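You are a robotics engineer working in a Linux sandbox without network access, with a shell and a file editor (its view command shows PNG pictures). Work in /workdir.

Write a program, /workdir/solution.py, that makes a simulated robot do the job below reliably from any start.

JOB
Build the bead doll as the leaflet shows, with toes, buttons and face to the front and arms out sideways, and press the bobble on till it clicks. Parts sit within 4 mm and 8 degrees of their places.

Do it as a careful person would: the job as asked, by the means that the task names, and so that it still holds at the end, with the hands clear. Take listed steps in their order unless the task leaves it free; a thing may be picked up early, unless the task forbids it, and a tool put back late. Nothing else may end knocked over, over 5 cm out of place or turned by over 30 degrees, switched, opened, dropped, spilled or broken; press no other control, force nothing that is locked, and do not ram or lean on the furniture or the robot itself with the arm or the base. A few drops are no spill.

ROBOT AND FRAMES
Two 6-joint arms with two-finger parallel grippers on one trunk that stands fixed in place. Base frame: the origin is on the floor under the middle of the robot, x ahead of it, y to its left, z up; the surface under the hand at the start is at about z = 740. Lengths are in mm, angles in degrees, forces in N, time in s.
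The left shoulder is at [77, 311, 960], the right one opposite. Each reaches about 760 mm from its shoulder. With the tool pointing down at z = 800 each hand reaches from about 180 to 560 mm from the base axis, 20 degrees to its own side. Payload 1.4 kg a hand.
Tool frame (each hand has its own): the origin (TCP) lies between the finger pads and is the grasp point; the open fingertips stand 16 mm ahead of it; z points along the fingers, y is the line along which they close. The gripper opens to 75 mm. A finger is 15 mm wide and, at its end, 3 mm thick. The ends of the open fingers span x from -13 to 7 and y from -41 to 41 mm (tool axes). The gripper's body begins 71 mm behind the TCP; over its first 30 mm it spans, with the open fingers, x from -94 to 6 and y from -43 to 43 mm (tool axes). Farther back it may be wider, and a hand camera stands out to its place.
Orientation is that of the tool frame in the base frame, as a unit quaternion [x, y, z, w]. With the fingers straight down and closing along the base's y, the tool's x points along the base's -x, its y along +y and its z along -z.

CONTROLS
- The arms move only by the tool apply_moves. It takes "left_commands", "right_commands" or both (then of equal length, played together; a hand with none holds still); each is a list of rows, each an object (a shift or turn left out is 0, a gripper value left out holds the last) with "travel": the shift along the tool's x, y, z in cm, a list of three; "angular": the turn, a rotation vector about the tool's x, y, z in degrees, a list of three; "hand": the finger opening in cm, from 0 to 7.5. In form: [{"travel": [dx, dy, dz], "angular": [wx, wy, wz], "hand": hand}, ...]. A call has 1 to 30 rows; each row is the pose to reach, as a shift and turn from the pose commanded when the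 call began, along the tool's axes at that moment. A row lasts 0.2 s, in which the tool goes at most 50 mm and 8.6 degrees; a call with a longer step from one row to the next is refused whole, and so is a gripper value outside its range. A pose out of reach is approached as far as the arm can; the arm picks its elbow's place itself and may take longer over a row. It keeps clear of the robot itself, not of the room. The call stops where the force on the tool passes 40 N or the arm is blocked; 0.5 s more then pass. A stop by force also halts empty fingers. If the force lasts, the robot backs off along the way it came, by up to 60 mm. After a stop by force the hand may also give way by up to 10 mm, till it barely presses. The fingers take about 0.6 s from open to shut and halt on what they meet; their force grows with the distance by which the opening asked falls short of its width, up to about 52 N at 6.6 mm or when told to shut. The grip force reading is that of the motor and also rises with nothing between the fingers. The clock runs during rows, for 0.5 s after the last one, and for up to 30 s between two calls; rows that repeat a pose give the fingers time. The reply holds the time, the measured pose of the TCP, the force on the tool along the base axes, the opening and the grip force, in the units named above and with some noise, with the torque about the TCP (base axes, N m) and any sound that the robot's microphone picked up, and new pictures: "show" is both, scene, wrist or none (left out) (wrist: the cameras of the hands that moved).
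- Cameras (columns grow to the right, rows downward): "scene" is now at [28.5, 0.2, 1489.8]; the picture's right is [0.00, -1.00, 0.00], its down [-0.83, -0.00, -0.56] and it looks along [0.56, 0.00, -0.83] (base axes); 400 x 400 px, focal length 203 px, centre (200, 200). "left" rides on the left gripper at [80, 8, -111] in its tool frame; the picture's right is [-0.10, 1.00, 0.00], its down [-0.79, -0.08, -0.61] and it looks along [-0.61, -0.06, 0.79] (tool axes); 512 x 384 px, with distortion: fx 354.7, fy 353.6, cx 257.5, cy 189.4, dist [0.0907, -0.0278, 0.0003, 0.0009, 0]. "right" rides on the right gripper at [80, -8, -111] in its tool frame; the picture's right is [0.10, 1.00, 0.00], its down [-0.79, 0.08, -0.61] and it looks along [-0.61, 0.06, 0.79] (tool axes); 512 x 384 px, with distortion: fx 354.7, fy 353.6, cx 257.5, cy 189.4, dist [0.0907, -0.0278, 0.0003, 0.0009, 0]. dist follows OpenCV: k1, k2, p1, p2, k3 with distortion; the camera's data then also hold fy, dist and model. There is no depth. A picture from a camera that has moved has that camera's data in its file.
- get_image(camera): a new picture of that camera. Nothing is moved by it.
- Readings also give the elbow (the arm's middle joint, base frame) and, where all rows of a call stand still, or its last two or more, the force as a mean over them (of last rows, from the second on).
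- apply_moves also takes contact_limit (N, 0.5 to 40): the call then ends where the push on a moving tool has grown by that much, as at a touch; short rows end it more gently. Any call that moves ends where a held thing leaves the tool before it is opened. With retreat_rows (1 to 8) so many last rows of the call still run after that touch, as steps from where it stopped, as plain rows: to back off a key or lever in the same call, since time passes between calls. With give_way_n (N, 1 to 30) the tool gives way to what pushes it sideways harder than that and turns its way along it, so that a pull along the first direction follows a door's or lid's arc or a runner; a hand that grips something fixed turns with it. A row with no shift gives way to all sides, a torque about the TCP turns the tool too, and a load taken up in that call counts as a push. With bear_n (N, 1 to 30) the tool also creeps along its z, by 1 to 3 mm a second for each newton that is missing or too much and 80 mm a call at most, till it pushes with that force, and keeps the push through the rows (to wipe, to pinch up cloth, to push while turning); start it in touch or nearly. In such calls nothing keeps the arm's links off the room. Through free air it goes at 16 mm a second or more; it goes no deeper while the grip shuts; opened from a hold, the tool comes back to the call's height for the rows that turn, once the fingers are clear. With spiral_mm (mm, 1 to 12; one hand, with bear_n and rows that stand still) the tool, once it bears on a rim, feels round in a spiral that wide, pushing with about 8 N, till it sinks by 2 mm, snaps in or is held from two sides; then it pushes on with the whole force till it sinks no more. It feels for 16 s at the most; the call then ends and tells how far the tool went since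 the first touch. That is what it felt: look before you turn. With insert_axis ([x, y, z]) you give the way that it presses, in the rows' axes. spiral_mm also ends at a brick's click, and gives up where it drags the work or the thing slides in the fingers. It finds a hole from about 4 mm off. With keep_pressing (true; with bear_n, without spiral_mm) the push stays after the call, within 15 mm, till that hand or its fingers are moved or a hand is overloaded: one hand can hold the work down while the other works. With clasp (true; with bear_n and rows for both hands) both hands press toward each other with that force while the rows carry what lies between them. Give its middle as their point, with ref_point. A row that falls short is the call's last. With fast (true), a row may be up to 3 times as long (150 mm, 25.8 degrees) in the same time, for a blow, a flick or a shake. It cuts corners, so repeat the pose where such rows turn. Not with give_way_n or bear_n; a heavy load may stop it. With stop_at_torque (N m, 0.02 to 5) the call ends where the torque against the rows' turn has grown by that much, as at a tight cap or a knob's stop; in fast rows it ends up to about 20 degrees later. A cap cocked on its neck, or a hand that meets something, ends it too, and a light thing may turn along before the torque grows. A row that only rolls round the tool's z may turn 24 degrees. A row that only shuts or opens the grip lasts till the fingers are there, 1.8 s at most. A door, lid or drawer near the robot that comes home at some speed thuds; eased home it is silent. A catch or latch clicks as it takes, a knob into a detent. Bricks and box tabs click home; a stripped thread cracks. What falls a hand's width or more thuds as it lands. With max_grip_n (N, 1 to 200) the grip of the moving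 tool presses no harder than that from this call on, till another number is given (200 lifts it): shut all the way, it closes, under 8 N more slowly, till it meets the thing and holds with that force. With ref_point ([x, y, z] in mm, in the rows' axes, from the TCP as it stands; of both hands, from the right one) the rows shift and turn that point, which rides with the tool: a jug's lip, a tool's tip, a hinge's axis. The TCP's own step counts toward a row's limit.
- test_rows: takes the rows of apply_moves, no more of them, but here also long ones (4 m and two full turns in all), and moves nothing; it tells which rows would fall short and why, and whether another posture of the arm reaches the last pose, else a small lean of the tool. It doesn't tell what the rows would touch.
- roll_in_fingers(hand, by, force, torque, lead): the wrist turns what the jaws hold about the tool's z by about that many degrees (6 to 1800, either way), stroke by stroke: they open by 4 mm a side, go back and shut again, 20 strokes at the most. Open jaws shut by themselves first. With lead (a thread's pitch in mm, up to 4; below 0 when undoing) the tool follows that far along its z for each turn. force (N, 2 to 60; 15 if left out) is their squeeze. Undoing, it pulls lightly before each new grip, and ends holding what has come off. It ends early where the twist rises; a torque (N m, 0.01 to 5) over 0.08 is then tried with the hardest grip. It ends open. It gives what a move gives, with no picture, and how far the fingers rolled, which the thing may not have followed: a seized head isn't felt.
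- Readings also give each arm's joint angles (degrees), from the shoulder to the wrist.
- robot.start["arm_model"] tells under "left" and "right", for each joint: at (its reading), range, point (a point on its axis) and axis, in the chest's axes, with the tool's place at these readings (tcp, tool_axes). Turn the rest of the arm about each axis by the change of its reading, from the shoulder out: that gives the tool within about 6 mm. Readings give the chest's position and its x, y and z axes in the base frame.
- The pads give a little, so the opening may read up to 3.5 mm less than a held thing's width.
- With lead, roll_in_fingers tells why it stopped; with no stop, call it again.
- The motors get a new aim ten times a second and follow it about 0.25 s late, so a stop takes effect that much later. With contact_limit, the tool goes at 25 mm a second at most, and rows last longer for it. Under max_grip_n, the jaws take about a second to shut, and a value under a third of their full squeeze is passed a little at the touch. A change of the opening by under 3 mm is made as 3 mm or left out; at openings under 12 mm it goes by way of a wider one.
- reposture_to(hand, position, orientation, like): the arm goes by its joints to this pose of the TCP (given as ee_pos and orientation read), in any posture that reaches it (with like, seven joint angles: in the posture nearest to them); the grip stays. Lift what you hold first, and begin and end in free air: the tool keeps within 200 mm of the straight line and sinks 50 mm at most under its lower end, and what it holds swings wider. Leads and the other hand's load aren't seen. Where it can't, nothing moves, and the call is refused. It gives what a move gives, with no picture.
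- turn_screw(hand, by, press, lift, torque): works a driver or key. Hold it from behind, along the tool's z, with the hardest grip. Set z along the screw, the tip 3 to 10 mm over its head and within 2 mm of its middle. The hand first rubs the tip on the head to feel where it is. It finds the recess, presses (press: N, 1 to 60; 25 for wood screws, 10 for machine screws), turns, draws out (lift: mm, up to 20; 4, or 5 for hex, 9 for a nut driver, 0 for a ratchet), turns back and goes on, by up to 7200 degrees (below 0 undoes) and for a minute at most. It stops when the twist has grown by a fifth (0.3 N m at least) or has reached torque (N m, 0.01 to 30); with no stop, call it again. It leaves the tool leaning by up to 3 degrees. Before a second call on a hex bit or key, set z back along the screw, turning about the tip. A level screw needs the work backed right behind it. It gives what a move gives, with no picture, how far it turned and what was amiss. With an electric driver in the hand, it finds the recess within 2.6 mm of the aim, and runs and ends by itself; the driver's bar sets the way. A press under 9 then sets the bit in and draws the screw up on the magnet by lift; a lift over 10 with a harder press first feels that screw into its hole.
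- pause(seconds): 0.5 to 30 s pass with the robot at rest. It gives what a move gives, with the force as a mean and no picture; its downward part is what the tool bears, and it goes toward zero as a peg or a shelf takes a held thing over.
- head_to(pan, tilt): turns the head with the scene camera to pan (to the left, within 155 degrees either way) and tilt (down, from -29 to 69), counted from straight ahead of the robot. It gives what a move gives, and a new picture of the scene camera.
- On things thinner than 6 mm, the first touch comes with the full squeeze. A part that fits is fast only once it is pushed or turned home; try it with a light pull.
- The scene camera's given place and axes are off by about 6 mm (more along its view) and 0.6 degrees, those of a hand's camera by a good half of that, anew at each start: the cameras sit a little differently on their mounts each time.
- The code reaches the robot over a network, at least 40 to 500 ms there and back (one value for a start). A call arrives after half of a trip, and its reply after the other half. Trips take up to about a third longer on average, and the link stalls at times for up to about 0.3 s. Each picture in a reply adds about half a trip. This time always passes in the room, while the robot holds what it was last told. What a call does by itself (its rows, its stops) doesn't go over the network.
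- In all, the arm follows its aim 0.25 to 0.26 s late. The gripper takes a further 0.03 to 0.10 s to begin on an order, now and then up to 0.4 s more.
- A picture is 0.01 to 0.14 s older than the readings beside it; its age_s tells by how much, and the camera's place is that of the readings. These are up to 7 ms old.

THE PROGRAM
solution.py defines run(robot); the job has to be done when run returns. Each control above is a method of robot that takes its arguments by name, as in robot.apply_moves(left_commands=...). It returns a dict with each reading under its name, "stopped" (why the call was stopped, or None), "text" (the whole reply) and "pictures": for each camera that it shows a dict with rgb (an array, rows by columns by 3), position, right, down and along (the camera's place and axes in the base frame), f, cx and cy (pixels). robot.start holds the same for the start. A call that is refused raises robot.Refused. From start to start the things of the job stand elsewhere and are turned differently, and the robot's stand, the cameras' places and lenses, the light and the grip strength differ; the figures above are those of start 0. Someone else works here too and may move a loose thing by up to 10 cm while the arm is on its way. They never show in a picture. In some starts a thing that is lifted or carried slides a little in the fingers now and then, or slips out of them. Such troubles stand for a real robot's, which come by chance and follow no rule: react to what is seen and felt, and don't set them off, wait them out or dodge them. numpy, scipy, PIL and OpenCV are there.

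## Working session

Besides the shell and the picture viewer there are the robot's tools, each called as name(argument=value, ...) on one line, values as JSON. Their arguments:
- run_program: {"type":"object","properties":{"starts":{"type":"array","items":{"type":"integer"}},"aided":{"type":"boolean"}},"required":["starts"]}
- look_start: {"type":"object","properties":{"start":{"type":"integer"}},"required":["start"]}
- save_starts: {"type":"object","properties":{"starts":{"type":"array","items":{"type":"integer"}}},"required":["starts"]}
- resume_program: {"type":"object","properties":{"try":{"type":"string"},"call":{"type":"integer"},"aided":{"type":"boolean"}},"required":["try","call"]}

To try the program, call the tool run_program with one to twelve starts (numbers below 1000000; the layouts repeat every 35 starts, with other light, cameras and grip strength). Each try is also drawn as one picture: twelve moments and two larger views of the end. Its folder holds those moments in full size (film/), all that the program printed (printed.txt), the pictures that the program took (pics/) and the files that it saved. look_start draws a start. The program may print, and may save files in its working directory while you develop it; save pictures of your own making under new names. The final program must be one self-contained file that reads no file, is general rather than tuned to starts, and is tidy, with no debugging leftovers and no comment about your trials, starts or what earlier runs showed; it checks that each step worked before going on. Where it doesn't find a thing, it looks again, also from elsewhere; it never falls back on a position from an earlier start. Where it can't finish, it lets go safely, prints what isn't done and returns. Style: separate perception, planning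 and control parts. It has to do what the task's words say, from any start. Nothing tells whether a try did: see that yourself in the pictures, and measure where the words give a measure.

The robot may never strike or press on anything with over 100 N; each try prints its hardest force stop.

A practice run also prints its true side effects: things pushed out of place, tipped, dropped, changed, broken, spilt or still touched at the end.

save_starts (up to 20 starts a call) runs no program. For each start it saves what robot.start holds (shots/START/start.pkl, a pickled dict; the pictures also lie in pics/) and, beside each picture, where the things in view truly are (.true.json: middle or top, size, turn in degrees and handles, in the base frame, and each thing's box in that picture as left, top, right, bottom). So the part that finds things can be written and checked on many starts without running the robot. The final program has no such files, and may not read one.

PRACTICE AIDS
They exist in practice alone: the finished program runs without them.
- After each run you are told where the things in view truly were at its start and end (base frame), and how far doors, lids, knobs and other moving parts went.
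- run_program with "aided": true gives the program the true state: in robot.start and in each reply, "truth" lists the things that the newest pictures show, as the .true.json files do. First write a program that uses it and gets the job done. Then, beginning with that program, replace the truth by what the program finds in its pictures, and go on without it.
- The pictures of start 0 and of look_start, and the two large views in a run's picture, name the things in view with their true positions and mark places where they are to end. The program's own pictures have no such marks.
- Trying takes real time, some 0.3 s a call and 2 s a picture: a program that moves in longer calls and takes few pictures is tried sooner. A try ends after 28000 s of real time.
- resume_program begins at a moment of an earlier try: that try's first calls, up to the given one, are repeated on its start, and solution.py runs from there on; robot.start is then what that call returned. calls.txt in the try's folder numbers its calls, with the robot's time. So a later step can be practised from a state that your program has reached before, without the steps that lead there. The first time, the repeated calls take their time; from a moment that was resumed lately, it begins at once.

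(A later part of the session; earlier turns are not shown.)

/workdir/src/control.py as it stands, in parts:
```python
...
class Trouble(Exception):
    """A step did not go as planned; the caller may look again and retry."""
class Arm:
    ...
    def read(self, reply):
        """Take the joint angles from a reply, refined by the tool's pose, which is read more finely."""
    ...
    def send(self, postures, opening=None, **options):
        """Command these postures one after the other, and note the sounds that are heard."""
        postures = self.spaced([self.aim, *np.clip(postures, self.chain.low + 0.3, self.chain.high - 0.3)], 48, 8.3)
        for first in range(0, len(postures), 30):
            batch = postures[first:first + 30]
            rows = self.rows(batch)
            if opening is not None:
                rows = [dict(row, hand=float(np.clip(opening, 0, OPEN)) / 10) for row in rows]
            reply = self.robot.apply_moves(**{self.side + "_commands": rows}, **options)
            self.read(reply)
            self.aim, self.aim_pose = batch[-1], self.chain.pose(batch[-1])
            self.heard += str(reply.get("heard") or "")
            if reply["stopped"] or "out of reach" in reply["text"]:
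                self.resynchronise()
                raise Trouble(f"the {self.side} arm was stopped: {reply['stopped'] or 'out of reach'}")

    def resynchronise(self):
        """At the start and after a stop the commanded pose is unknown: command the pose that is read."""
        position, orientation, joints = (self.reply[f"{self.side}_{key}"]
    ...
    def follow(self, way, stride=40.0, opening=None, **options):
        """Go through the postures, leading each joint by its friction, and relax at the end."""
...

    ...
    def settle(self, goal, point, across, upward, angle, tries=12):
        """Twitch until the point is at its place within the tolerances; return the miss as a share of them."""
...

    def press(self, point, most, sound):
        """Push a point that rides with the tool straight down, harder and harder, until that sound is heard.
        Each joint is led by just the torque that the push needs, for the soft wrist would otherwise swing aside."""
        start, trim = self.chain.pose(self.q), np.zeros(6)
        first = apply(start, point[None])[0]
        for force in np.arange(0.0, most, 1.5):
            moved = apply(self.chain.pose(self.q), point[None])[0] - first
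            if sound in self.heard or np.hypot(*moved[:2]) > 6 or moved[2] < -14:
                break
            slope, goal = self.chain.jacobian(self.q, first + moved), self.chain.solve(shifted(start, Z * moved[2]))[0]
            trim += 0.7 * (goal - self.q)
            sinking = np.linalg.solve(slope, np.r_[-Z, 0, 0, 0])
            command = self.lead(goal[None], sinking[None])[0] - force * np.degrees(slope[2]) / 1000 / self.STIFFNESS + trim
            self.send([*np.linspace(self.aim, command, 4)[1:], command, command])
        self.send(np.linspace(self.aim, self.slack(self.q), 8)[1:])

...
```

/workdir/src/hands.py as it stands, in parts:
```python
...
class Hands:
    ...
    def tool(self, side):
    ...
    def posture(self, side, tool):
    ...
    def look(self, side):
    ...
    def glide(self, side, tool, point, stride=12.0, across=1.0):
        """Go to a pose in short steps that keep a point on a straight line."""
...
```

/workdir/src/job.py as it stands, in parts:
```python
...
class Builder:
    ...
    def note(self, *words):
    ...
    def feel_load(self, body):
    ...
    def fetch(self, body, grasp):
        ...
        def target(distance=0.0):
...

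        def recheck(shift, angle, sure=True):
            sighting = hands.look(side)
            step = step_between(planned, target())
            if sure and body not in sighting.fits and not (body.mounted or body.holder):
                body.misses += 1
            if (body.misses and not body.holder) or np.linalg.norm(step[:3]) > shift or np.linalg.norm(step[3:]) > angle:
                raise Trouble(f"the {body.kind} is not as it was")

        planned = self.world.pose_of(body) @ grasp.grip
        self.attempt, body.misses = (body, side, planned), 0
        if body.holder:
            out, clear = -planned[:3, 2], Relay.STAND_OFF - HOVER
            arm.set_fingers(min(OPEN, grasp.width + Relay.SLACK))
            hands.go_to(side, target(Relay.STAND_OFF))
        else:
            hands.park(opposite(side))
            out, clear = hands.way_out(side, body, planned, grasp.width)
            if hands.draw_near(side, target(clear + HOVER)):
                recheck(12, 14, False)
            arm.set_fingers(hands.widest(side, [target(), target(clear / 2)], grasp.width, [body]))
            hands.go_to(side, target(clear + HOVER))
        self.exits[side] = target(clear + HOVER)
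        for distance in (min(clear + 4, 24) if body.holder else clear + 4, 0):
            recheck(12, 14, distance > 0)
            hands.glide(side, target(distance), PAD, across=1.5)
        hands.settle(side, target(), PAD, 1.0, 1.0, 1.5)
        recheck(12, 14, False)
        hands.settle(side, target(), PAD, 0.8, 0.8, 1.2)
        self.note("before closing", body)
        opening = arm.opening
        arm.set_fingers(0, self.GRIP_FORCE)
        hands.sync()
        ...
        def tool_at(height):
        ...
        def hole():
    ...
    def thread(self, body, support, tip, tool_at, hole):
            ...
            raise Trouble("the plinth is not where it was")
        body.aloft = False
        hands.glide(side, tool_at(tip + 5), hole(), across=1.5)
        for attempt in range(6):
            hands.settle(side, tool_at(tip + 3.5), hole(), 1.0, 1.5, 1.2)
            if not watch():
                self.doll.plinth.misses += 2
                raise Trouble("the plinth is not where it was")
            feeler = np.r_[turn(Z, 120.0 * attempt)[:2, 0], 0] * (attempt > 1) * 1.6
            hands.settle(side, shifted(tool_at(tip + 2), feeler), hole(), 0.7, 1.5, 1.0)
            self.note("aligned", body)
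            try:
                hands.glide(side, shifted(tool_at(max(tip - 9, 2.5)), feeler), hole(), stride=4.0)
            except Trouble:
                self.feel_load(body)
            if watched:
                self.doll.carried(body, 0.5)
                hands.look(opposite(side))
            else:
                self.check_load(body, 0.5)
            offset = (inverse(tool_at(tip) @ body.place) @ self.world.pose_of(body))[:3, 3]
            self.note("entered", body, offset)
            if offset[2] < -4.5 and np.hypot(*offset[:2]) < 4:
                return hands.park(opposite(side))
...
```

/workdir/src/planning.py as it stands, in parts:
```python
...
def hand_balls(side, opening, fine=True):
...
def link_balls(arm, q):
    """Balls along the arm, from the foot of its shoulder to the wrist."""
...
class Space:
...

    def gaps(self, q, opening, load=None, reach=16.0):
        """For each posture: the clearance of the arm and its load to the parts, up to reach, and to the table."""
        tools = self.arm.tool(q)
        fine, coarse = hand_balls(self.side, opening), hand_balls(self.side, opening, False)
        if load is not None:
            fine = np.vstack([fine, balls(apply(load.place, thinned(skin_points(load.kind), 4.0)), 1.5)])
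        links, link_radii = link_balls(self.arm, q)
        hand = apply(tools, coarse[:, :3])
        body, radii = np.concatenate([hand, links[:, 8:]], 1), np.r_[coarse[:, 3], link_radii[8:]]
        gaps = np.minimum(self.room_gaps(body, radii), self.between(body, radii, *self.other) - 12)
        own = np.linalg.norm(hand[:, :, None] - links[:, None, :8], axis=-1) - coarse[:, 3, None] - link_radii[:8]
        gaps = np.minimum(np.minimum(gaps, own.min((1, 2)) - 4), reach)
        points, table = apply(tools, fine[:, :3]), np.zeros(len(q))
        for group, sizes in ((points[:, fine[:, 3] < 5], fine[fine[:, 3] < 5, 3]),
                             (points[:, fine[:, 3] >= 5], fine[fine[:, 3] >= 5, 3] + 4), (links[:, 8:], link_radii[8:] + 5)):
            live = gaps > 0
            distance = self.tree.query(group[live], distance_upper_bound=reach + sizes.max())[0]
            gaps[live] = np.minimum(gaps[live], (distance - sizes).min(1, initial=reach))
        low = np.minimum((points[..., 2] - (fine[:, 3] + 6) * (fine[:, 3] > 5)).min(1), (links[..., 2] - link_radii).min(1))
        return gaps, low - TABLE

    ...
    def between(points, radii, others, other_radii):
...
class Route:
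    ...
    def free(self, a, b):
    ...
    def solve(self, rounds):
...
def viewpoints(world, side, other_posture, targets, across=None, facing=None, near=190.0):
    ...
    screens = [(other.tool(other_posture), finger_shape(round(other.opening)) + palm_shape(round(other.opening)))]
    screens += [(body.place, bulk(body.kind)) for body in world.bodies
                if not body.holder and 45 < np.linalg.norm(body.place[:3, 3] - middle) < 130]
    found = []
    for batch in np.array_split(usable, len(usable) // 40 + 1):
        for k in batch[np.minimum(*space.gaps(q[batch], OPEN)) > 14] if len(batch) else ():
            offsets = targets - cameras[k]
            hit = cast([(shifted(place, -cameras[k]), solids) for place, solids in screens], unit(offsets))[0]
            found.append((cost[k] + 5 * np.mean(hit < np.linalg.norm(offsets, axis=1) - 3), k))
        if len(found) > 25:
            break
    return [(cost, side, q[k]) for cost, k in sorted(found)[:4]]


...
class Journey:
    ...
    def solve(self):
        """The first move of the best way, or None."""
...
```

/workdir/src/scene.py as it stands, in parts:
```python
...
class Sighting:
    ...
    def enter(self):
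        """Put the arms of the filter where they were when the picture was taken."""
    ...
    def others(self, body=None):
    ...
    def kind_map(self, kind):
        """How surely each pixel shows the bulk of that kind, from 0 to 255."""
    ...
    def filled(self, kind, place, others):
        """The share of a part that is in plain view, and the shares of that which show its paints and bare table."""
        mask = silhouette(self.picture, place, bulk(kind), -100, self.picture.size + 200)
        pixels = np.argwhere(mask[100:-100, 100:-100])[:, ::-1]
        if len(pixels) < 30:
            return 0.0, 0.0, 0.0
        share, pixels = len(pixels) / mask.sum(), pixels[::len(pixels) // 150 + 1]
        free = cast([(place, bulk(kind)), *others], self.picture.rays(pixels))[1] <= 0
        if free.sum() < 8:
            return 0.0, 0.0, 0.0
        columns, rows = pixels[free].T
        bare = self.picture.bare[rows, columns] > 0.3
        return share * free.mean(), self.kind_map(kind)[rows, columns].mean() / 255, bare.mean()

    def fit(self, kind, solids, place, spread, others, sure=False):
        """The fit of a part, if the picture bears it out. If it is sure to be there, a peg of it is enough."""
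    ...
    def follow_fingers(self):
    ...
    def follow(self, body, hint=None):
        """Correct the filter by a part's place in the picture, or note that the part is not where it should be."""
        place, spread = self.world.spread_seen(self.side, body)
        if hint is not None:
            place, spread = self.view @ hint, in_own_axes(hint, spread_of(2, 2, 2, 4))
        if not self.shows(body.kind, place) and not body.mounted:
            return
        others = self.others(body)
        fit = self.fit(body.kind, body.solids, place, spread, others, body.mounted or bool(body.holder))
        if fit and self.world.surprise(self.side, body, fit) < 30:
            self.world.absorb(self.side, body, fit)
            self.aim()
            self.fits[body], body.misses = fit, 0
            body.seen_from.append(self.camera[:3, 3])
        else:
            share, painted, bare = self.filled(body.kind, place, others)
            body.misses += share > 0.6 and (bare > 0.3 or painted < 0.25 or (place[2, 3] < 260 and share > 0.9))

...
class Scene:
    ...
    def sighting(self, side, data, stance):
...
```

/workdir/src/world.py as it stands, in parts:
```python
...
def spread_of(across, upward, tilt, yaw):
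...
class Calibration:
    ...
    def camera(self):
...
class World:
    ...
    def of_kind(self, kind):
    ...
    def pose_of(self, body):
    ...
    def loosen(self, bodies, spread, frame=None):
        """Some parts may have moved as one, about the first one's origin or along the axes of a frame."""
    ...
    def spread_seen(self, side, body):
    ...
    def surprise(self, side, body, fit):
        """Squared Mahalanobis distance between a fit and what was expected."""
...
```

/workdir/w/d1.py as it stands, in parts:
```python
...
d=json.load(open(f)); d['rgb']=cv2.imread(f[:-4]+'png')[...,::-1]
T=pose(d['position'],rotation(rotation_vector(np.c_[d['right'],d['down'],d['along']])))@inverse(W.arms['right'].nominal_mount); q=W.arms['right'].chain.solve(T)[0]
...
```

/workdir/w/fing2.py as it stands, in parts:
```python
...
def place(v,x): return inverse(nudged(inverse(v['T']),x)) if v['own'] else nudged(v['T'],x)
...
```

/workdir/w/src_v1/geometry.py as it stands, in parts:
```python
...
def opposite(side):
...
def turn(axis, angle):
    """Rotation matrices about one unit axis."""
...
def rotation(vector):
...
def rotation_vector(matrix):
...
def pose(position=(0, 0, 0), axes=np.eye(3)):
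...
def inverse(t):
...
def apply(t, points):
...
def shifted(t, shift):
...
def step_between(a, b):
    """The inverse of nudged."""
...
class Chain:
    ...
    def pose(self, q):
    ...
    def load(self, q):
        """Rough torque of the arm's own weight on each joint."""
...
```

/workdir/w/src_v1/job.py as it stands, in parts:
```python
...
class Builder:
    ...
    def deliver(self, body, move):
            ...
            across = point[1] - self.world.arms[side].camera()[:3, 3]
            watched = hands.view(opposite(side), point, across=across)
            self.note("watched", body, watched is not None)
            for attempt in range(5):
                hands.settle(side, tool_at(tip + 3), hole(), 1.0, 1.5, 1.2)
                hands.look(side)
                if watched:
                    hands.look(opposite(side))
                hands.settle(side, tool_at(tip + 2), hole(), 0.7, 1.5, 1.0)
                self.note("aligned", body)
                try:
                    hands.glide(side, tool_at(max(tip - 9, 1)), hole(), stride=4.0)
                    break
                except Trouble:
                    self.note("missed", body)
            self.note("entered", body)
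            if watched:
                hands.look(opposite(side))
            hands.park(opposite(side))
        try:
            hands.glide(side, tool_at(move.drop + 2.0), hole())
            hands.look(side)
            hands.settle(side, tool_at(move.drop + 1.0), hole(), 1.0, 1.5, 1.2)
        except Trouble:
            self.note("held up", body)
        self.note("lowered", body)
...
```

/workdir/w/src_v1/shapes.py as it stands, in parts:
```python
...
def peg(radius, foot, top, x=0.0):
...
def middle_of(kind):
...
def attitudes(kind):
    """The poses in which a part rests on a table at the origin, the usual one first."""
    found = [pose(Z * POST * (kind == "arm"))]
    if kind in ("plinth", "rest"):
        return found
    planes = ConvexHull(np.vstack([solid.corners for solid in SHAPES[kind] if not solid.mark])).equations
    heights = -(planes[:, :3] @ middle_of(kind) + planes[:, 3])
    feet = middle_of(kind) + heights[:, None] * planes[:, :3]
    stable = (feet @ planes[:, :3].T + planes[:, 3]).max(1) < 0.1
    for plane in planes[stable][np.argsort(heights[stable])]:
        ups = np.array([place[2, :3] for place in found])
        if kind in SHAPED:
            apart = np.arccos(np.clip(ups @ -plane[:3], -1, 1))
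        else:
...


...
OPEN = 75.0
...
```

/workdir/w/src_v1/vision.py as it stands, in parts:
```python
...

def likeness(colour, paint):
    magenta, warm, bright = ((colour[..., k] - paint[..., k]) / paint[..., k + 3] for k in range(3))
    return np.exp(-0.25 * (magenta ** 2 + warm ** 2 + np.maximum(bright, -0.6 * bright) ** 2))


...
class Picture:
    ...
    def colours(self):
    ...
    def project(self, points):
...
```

```bash
cd /workdir/w; sed -i "s/^pl,sp=W.spread_seen.*/pl,sp=W.spread_seen('right',b); print(b.place[:3,3],b.misses,pl[:3,3],q,S.picture.project(pl[:3,3]))\nfit=Fit(S.picture,pl,sp,b.solids,S.hands); print(fit.count,fit.quality,S.filled('bobble',fit.place,S.hands),len(Outline(S.picture,pl,b.solids,S.others(b))))/" d1.py; python d1.py; sed -n '947p' ../runs/026_start20/moves.txt | cut -c1-150
```

```text
[ 538.4 -177.5  740.1] 0 [-94.8 -62.   99.4] [ 26.3  55.6  74.6  13.  106.4  22.8] [-103.5  -46.2]
0 0.0 (0.0, 0.0, 0.0) 0
[32 24 15] [0.009999999776482582, -0.1599999964237213, -1.559999942779541] 4
[23 17  9] [0.019999999552965164, -0.1599999964237213, -1.75] 4
[33 25 16] [-0.029999999329447746, -0.14000000059604645, -1.559999942779541] 3
[30 21 14] [0.019999999552965164, -0.15000000596046448, -1.6100000143051147] 5
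[29 20 13] [0.009999999776482582, -0.11999999731779099, -1.6100000143051147] 6
947 apply_moves right 1 {'show': 'wrist'} [533.0, -177.0, 758.4] [-0.4, 0.2, -0.5] 37.2 0.1 None {'left_mean force': [-0.07, 0.11, -0.18], 'right_mean
```

```bash
cd /workdir/w; cat >> d1.py <<'E'
print(T[:3,3],W.arms['right'].tool()[:3,3],W.arms['right'].camera()[:3,3],d['position'],d['along'],W.arms['right'].values[:12])
E
python d1.py | tail -2
```

```text
[29 20 13] [0.009999999776482582, -0.11999999731779099, -1.6100000143051147] 6
[588.3 -73.  781.5] [588.1 -74.2 779.3] [448.2 -84.  816.4] [456.8, -77.7, 814.3] [0.9753, 0.0402, -0.217] [-1.1  1.5 -2.6  0.1 -0.9 -0.1 -0.1  0.2 -0.2 -0.4 -0.3 -2.2]
```

```bash
cd /workdir/w; cat >> armdbg.py <<'E'
import json,glob
def picture(run,call):
    k=sum('show' in l for l in open(f'/workdir/runs/{run}/moves.txt').readlines()[:call])
    fs=sorted((int(f.split('/')[-1].split('_')[0]),f) for f in glob.glob(f'/workdir/runs/{run}/pics/*.json')); f=[f for n,f in fs if n][k-1]
    d=json.load(open(f)); d['rgb']=cv2.imread(f[:-4]+'png')[...,::-1]; return f.split('_')[-1][:-5],d
def replay(run,call,state=None):
    st=max((int(f.split('state_')[1].split('_')[0]),f) for f in glob.glob(f'/workdir/runs/{run}/state_*') if int(f.split('state_')[1].split('_')[0])<=(state or call))[1]
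    B=dev.U(open(st,'rb')).load(); W=B.world; side,d=picture(run,call)
    l=open(f'/workdir/runs/{run}/moves.txt').readlines()[call-1]; w=float(l.split(']')[2].split()[0])
    T=pose(d['position'],rotation(rotation_vector(np.c_[d['right'],d['down'],d['along']])))@inverse(W.arms[side].nominal_mount); q=W.arms[side].chain.solve(T)[0]
    S=B.scene.sighting(side,d,{side:(q,w),opposite(side):(B.hands.parking[opposite(side)],75.)}); S.enter(); S.follow_fingers(); return B,S
E
cat > d1.py <<'E'
from armdbg import *
for run,call,kind in (('026_start20',947,'bobble'),('026_start20',812,'wig'),('026_start8',837,'wig'),('026_start8',824,'wig')):
    B,S=replay(run,call); W=B.world; b=W.of_kind(kind)[0]
    pl,sp=W.spread_seen(S.side,b); fit=Fit(S.picture,pl,sp,b.solids,S.others(b))
    if not fit.count: continue
    print(kind,fit.count,round(fit.quality,2),np.round(S.filled(kind,fit.place,S.others(b)),2).tolist(),W.surprise(S.side,b,fit).round())
    c=np.int32(S.picture.project(apply(fit.place,middle_of(kind)[None])[0])); s=7 if kind=='bobble' else 16
    if len(sys.argv)>1:
      for dy in (-2,0,2): print('  ',S.picture.rgb[c[1]+s*dy,c[0]],np.float64(S.picture.colours[c[1]+s*dy,c[0]]).round(2).tolist(),S.kind_map(kind)[c[1]+s*dy,c[0]])
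E
python d1.py v
```

```text
bobble 47 0.46 [1.0, 0.66, 0.0] 0.0
   [40  5  1] [0.49, 0.44, -1.87] 215
   [45  9  6] [0.56, 0.29, -1.68] 248
   [38 11  9] [0.45, 0.05, -1.59] 148
wig 161 0.4 [1.0, 0.37, 0.0] 4.0
   [2 0 0] [0.2, -0.36, -3.21] 0
   [34  9  5] [0.35, 0.28, -1.86] 125
   [29  5  1] [0.31, 0.43, -2.06] 122
wig 119 0.24 [1.0, 0.42, 0.0] 1.0
   [16  8  5] [0.09, -0.0, -2.25] 62
   [27  7  2] [0.26, 0.3, -1.94] 199
   [38 12  6] [0.23, 0.42, -1.76] 214
```

```bash
cd /workdir; python - <<'E'
def sub(p,a,b):
    s=open(p).read(); assert s.count(a)==1,(p,a,s.count(a)); open(p,'w').write(s.replace(a,b))
sub('src/control.py','''            if reply["stopped"] or "out of reach" in reply["text"]:
                self.resynchronise()
                raise Trouble(f"the {self.side} arm was stopped: {reply['stopped'] or 'out of reach'}")
''','''            if reply["stopped"] or "out of reach" in reply["text"]:
                self.resynchronise()
                if reply["stopped"] or np.abs(self.q - batch[-1]).max() > 4:
                    raise Trouble(f"the {self.side} arm was stopped: {reply['stopped'] or 'out of reach'}")
                return self.send(postures[first + 30:], opening, **options) if postures[first + 30:] else None
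''')
sub('src/control.py','''    def press(self, point, most, sound):''','''    def wiggle(self, goal, radius):
        """Go round a posture in small level circles, which lets a hole slide down the tip of a peg."""
        circles = shifted(self.chain.pose(goal), radius * turn(Z, np.arange(0.0, 720.0, 40.0))[:, :, 0])
        self.follow([*self.chain.solve(circles)[0], goal])

    def press(self, point, most, sound):''')
sub('src/job.py','''            feeler = np.r_[turn(Z, 120.0 * attempt)[:2, 0], 0] * (attempt > 1) * 1.6
            hands.settle(side, shifted(tool_at(tip + 2), feeler), hole(), 0.7, 1.5, 1.0)
            self.note("aligned", body)
            try:
                hands.glide(side, shifted(tool_at(max(tip - 9, 2.5)), feeler), hole(), stride=4.0)
            except Trouble:
                self.feel_load(body)
''','''            hands.settle(side, tool_at(tip + 2), hole(), 0.7, 1.5, 1.0)
            self.note("aligned", body)
            threaded = tool_at(max(tip - 9, 2.5))
            try:
                hands.glide(side, threaded, hole(), stride=4.0)
            except Trouble:
                self.feel_load(body)
                self.note("wiggle", body)
                self.arms[side].wiggle(hands.posture(side, threaded), 1.5 + 0.3 * attempt)
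''')
sub('src/vision.py','''    return np.exp(-0.25 * (magenta ** 2 + warm ** 2 + np.maximum(bright, -0.6 * bright) ** 2))''','''    gloom = 1 + 0.9 * np.maximum(-1.3 - colour[..., 2], 0)
    return np.exp(-0.25 * ((magenta ** 2 + warm ** 2) / gloom ** 2 + np.maximum(bright, -0.6 * bright / gloom) ** 2))''')
sub('src/vision.py','''def likeness(colour, paint):
''','''def likeness(colour, paint):
    """How well a colour suits a paint. In deep shade colours are less sure."""
''')
sub('src/scene.py','''        columns, rows = pixels[free].T
        bare = self.picture.bare[rows, columns] > 0.3
        return share * free.mean(), self.kind_map(kind)[rows, columns].mean() / 255, bare.mean()''','''        columns, rows = pixels[free].T
        bare, lit = self.picture.bare[rows, columns] > 0.3, 0.2 + (self.picture.colours[rows, columns, 2] > -2.3)
        return share * free.mean(), np.average(self.kind_map(kind)[rows, columns], weights=lit) / 255, bare.mean()''')
sub('src/scene.py','''        if fit and self.world.surprise(self.side, body, fit) < 30:
''','''        if fit and fit.quality > 0.45 and 30 < self.world.surprise(self.side, body, fit) and not body.holder:
            self.world.loosen([body], spread_of(0.8, 0.1, 0.1, 1.5))
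        if fit and self.world.surprise(self.side, body, fit) < 30:
''')
sub('src/scene.py','''            body.misses += share > 0.6 and (bare > 0.3 or painted < 0.25 or (place[2, 3] < 260 and share > 0.9))''','''            near = place[2, 3] < 260 and share > 0.9
            body.misses += share > 0.6 and (bare > (0.12 if near else 0.3) or painted < 0.25 or (near and bool(body.holder)))''')
sub('src/job.py','''        def recheck(shift, angle, sure=True):
            sighting = hands.look(side)
            step = step_between(planned, target())
            if sure and body not in sighting.fits and not (body.mounted or body.holder):
                body.misses += 1
            if (body.misses and not body.holder) or np.linalg.norm(step[:3]) > shift or np.linalg.norm(step[3:]) > angle:
                raise Trouble(f"the {body.kind} is not as it was")

        planned = self.world.pose_of(body) @ grasp.grip
''','''        def recheck(last_chance=False):
            seen.append(body in hands.look(side).fits)
            step = step_between(planned, target())
            body.misses += last_chance and not (any(seen) or body.mounted or body.holder)
            if (body.misses and not body.holder) or np.linalg.norm(step[:3]) > 12 or np.linalg.norm(step[3:]) > 14:
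                raise Trouble(f"the {body.kind} is not as it was")

        planned, seen = self.world.pose_of(body) @ grasp.grip, []
''')
sub('src/job.py','''                recheck(12, 14, False)
            arm.set''','''                recheck()
            arm.set''')
sub('src/job.py',"recheck(12, 14, distance > 0)","recheck(last_chance=not distance)")
sub('src/job.py',"        recheck(12, 14, False)\n","        recheck()\n")
sub('src/shapes.py','''    if kind in ("plinth", "rest"):
        return found''','''    if kind in ("plinth", "rest", "bobble"):
        return found''')
sub('src/planning.py','''            found.append((cost[k] + 5 * np.mean(hit < np.linalg.norm(offsets, axis=1) - 3), k))''','''            hidden = np.mean(hit < np.linalg.norm(offsets, axis=1) - 3)
            found.append((cost[k] + 5 * hidden + max(0, 60 - space.apart(q[k][None], OPEN)[0]) / 15, k))''')
sub('src/planning.py','''    def gaps(self, q, opening, load=None, reach=16.0):''','''    def limbs(self, q, opening):
        """For each posture: the centres of the balls of the hand and then of the arm, and their radii."""
        hand, (links, radii) = hand_balls(self.side, opening, False), link_balls(self.arm, q)
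        return apply(self.arm.tool(q), hand[:, :3]), hand[:, 3], links, radii

    def apart(self, q, opening):
        """For each posture: the clearance to the other arm."""
        hand, hand_radii, links, radii = self.limbs(q, opening)
        return self.between(np.concatenate([hand, links[:, 8:]], 1), np.r_[hand_radii, radii[8:]], *self.other)

    def gaps(self, q, opening, load=None, reach=16.0):''')
sub('src/planning.py','''        tools = self.arm.tool(q)
        fine, coarse = hand_balls(self.side, opening), hand_balls(self.side, opening, False)
''','''        fine, (hand, hand_radii, links, link_radii) = hand_balls(self.side, opening), self.limbs(q, opening)
''')
sub('src/planning.py','''        links, link_radii = link_balls(self.arm, q)
        hand = apply(tools, coarse[:, :3])
        body, radii = np.concatenate([hand, links[:, 8:]], 1), np.r_[coarse[:, 3], link_radii[8:]]''','''        body, radii = np.concatenate([hand, links[:, 8:]], 1), np.r_[hand_radii, link_radii[8:]]''')
sub('src/planning.py',"- coarse[:, 3, None] - link_radii[:8]","- hand_radii[:, None] - link_radii[:8]")
sub('src/planning.py',"points, table = apply(tools, fine[:, :3]), np.zeros(len(q))","points = apply(self.arm.tool(q), fine[:, :3])")
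E
cd w; python d1.py; w=1; ./lg.sh 026_start1 . 150 | awk -F'[][]' '($2>=230 && $2<=368)' | grep -E 'aligned|entered|released|trouble|checked' | sed 's/ est / /; s/| true/|/' | head -16; for r in 026_start1 026_start8 026_start20; do grep -c entered ../runs/$r/log.txt; done;  ./lg.sh 026_start1 . 130 | tail -4
```

```text
bobble 47 0.61 [1.0, 0.74, 0.0] 0.0
wig 163 0.3 [1.0, 0.78, 0.0] 1.0
wig 120 0.33 [1.0, 0.74, 0.0] 1.0
[242] trouble the left arm was stopped: out of reach
[268] released shoe [365.3 -34.9 740] y-89.9 t0.0 | [370.5 -31.7 740] y-88 t0
[305] released shoe [485.4 -139.1 740] y-60.7 t0.0 | [489.3 -137.4 740] y-61 t0
[342] aligned shoe [497.3 15 828.5] y-100.9 t0.6 | [502.3 17.2 828] y-101 t2
[350] entered shoe [497.3 14.4 814.5] y-100.8 t1.2 | [502.3 16.2 813] y-101 t3
[368] released shoe [496.7 15 756.4] y-100.7 t0.8 | [501.3 16.2 756] y-101 t0
38
15
15
[1613] plan bobble est [355.2 73.5 743.5] y150.5 t87.4 | true [372 70 740] y-90 t0 None
[1613] trouble no way was found to move the bobble
[1614] UNDONE ['bobble']
[1614] END cpu 249 wall 4952 pics 359
```

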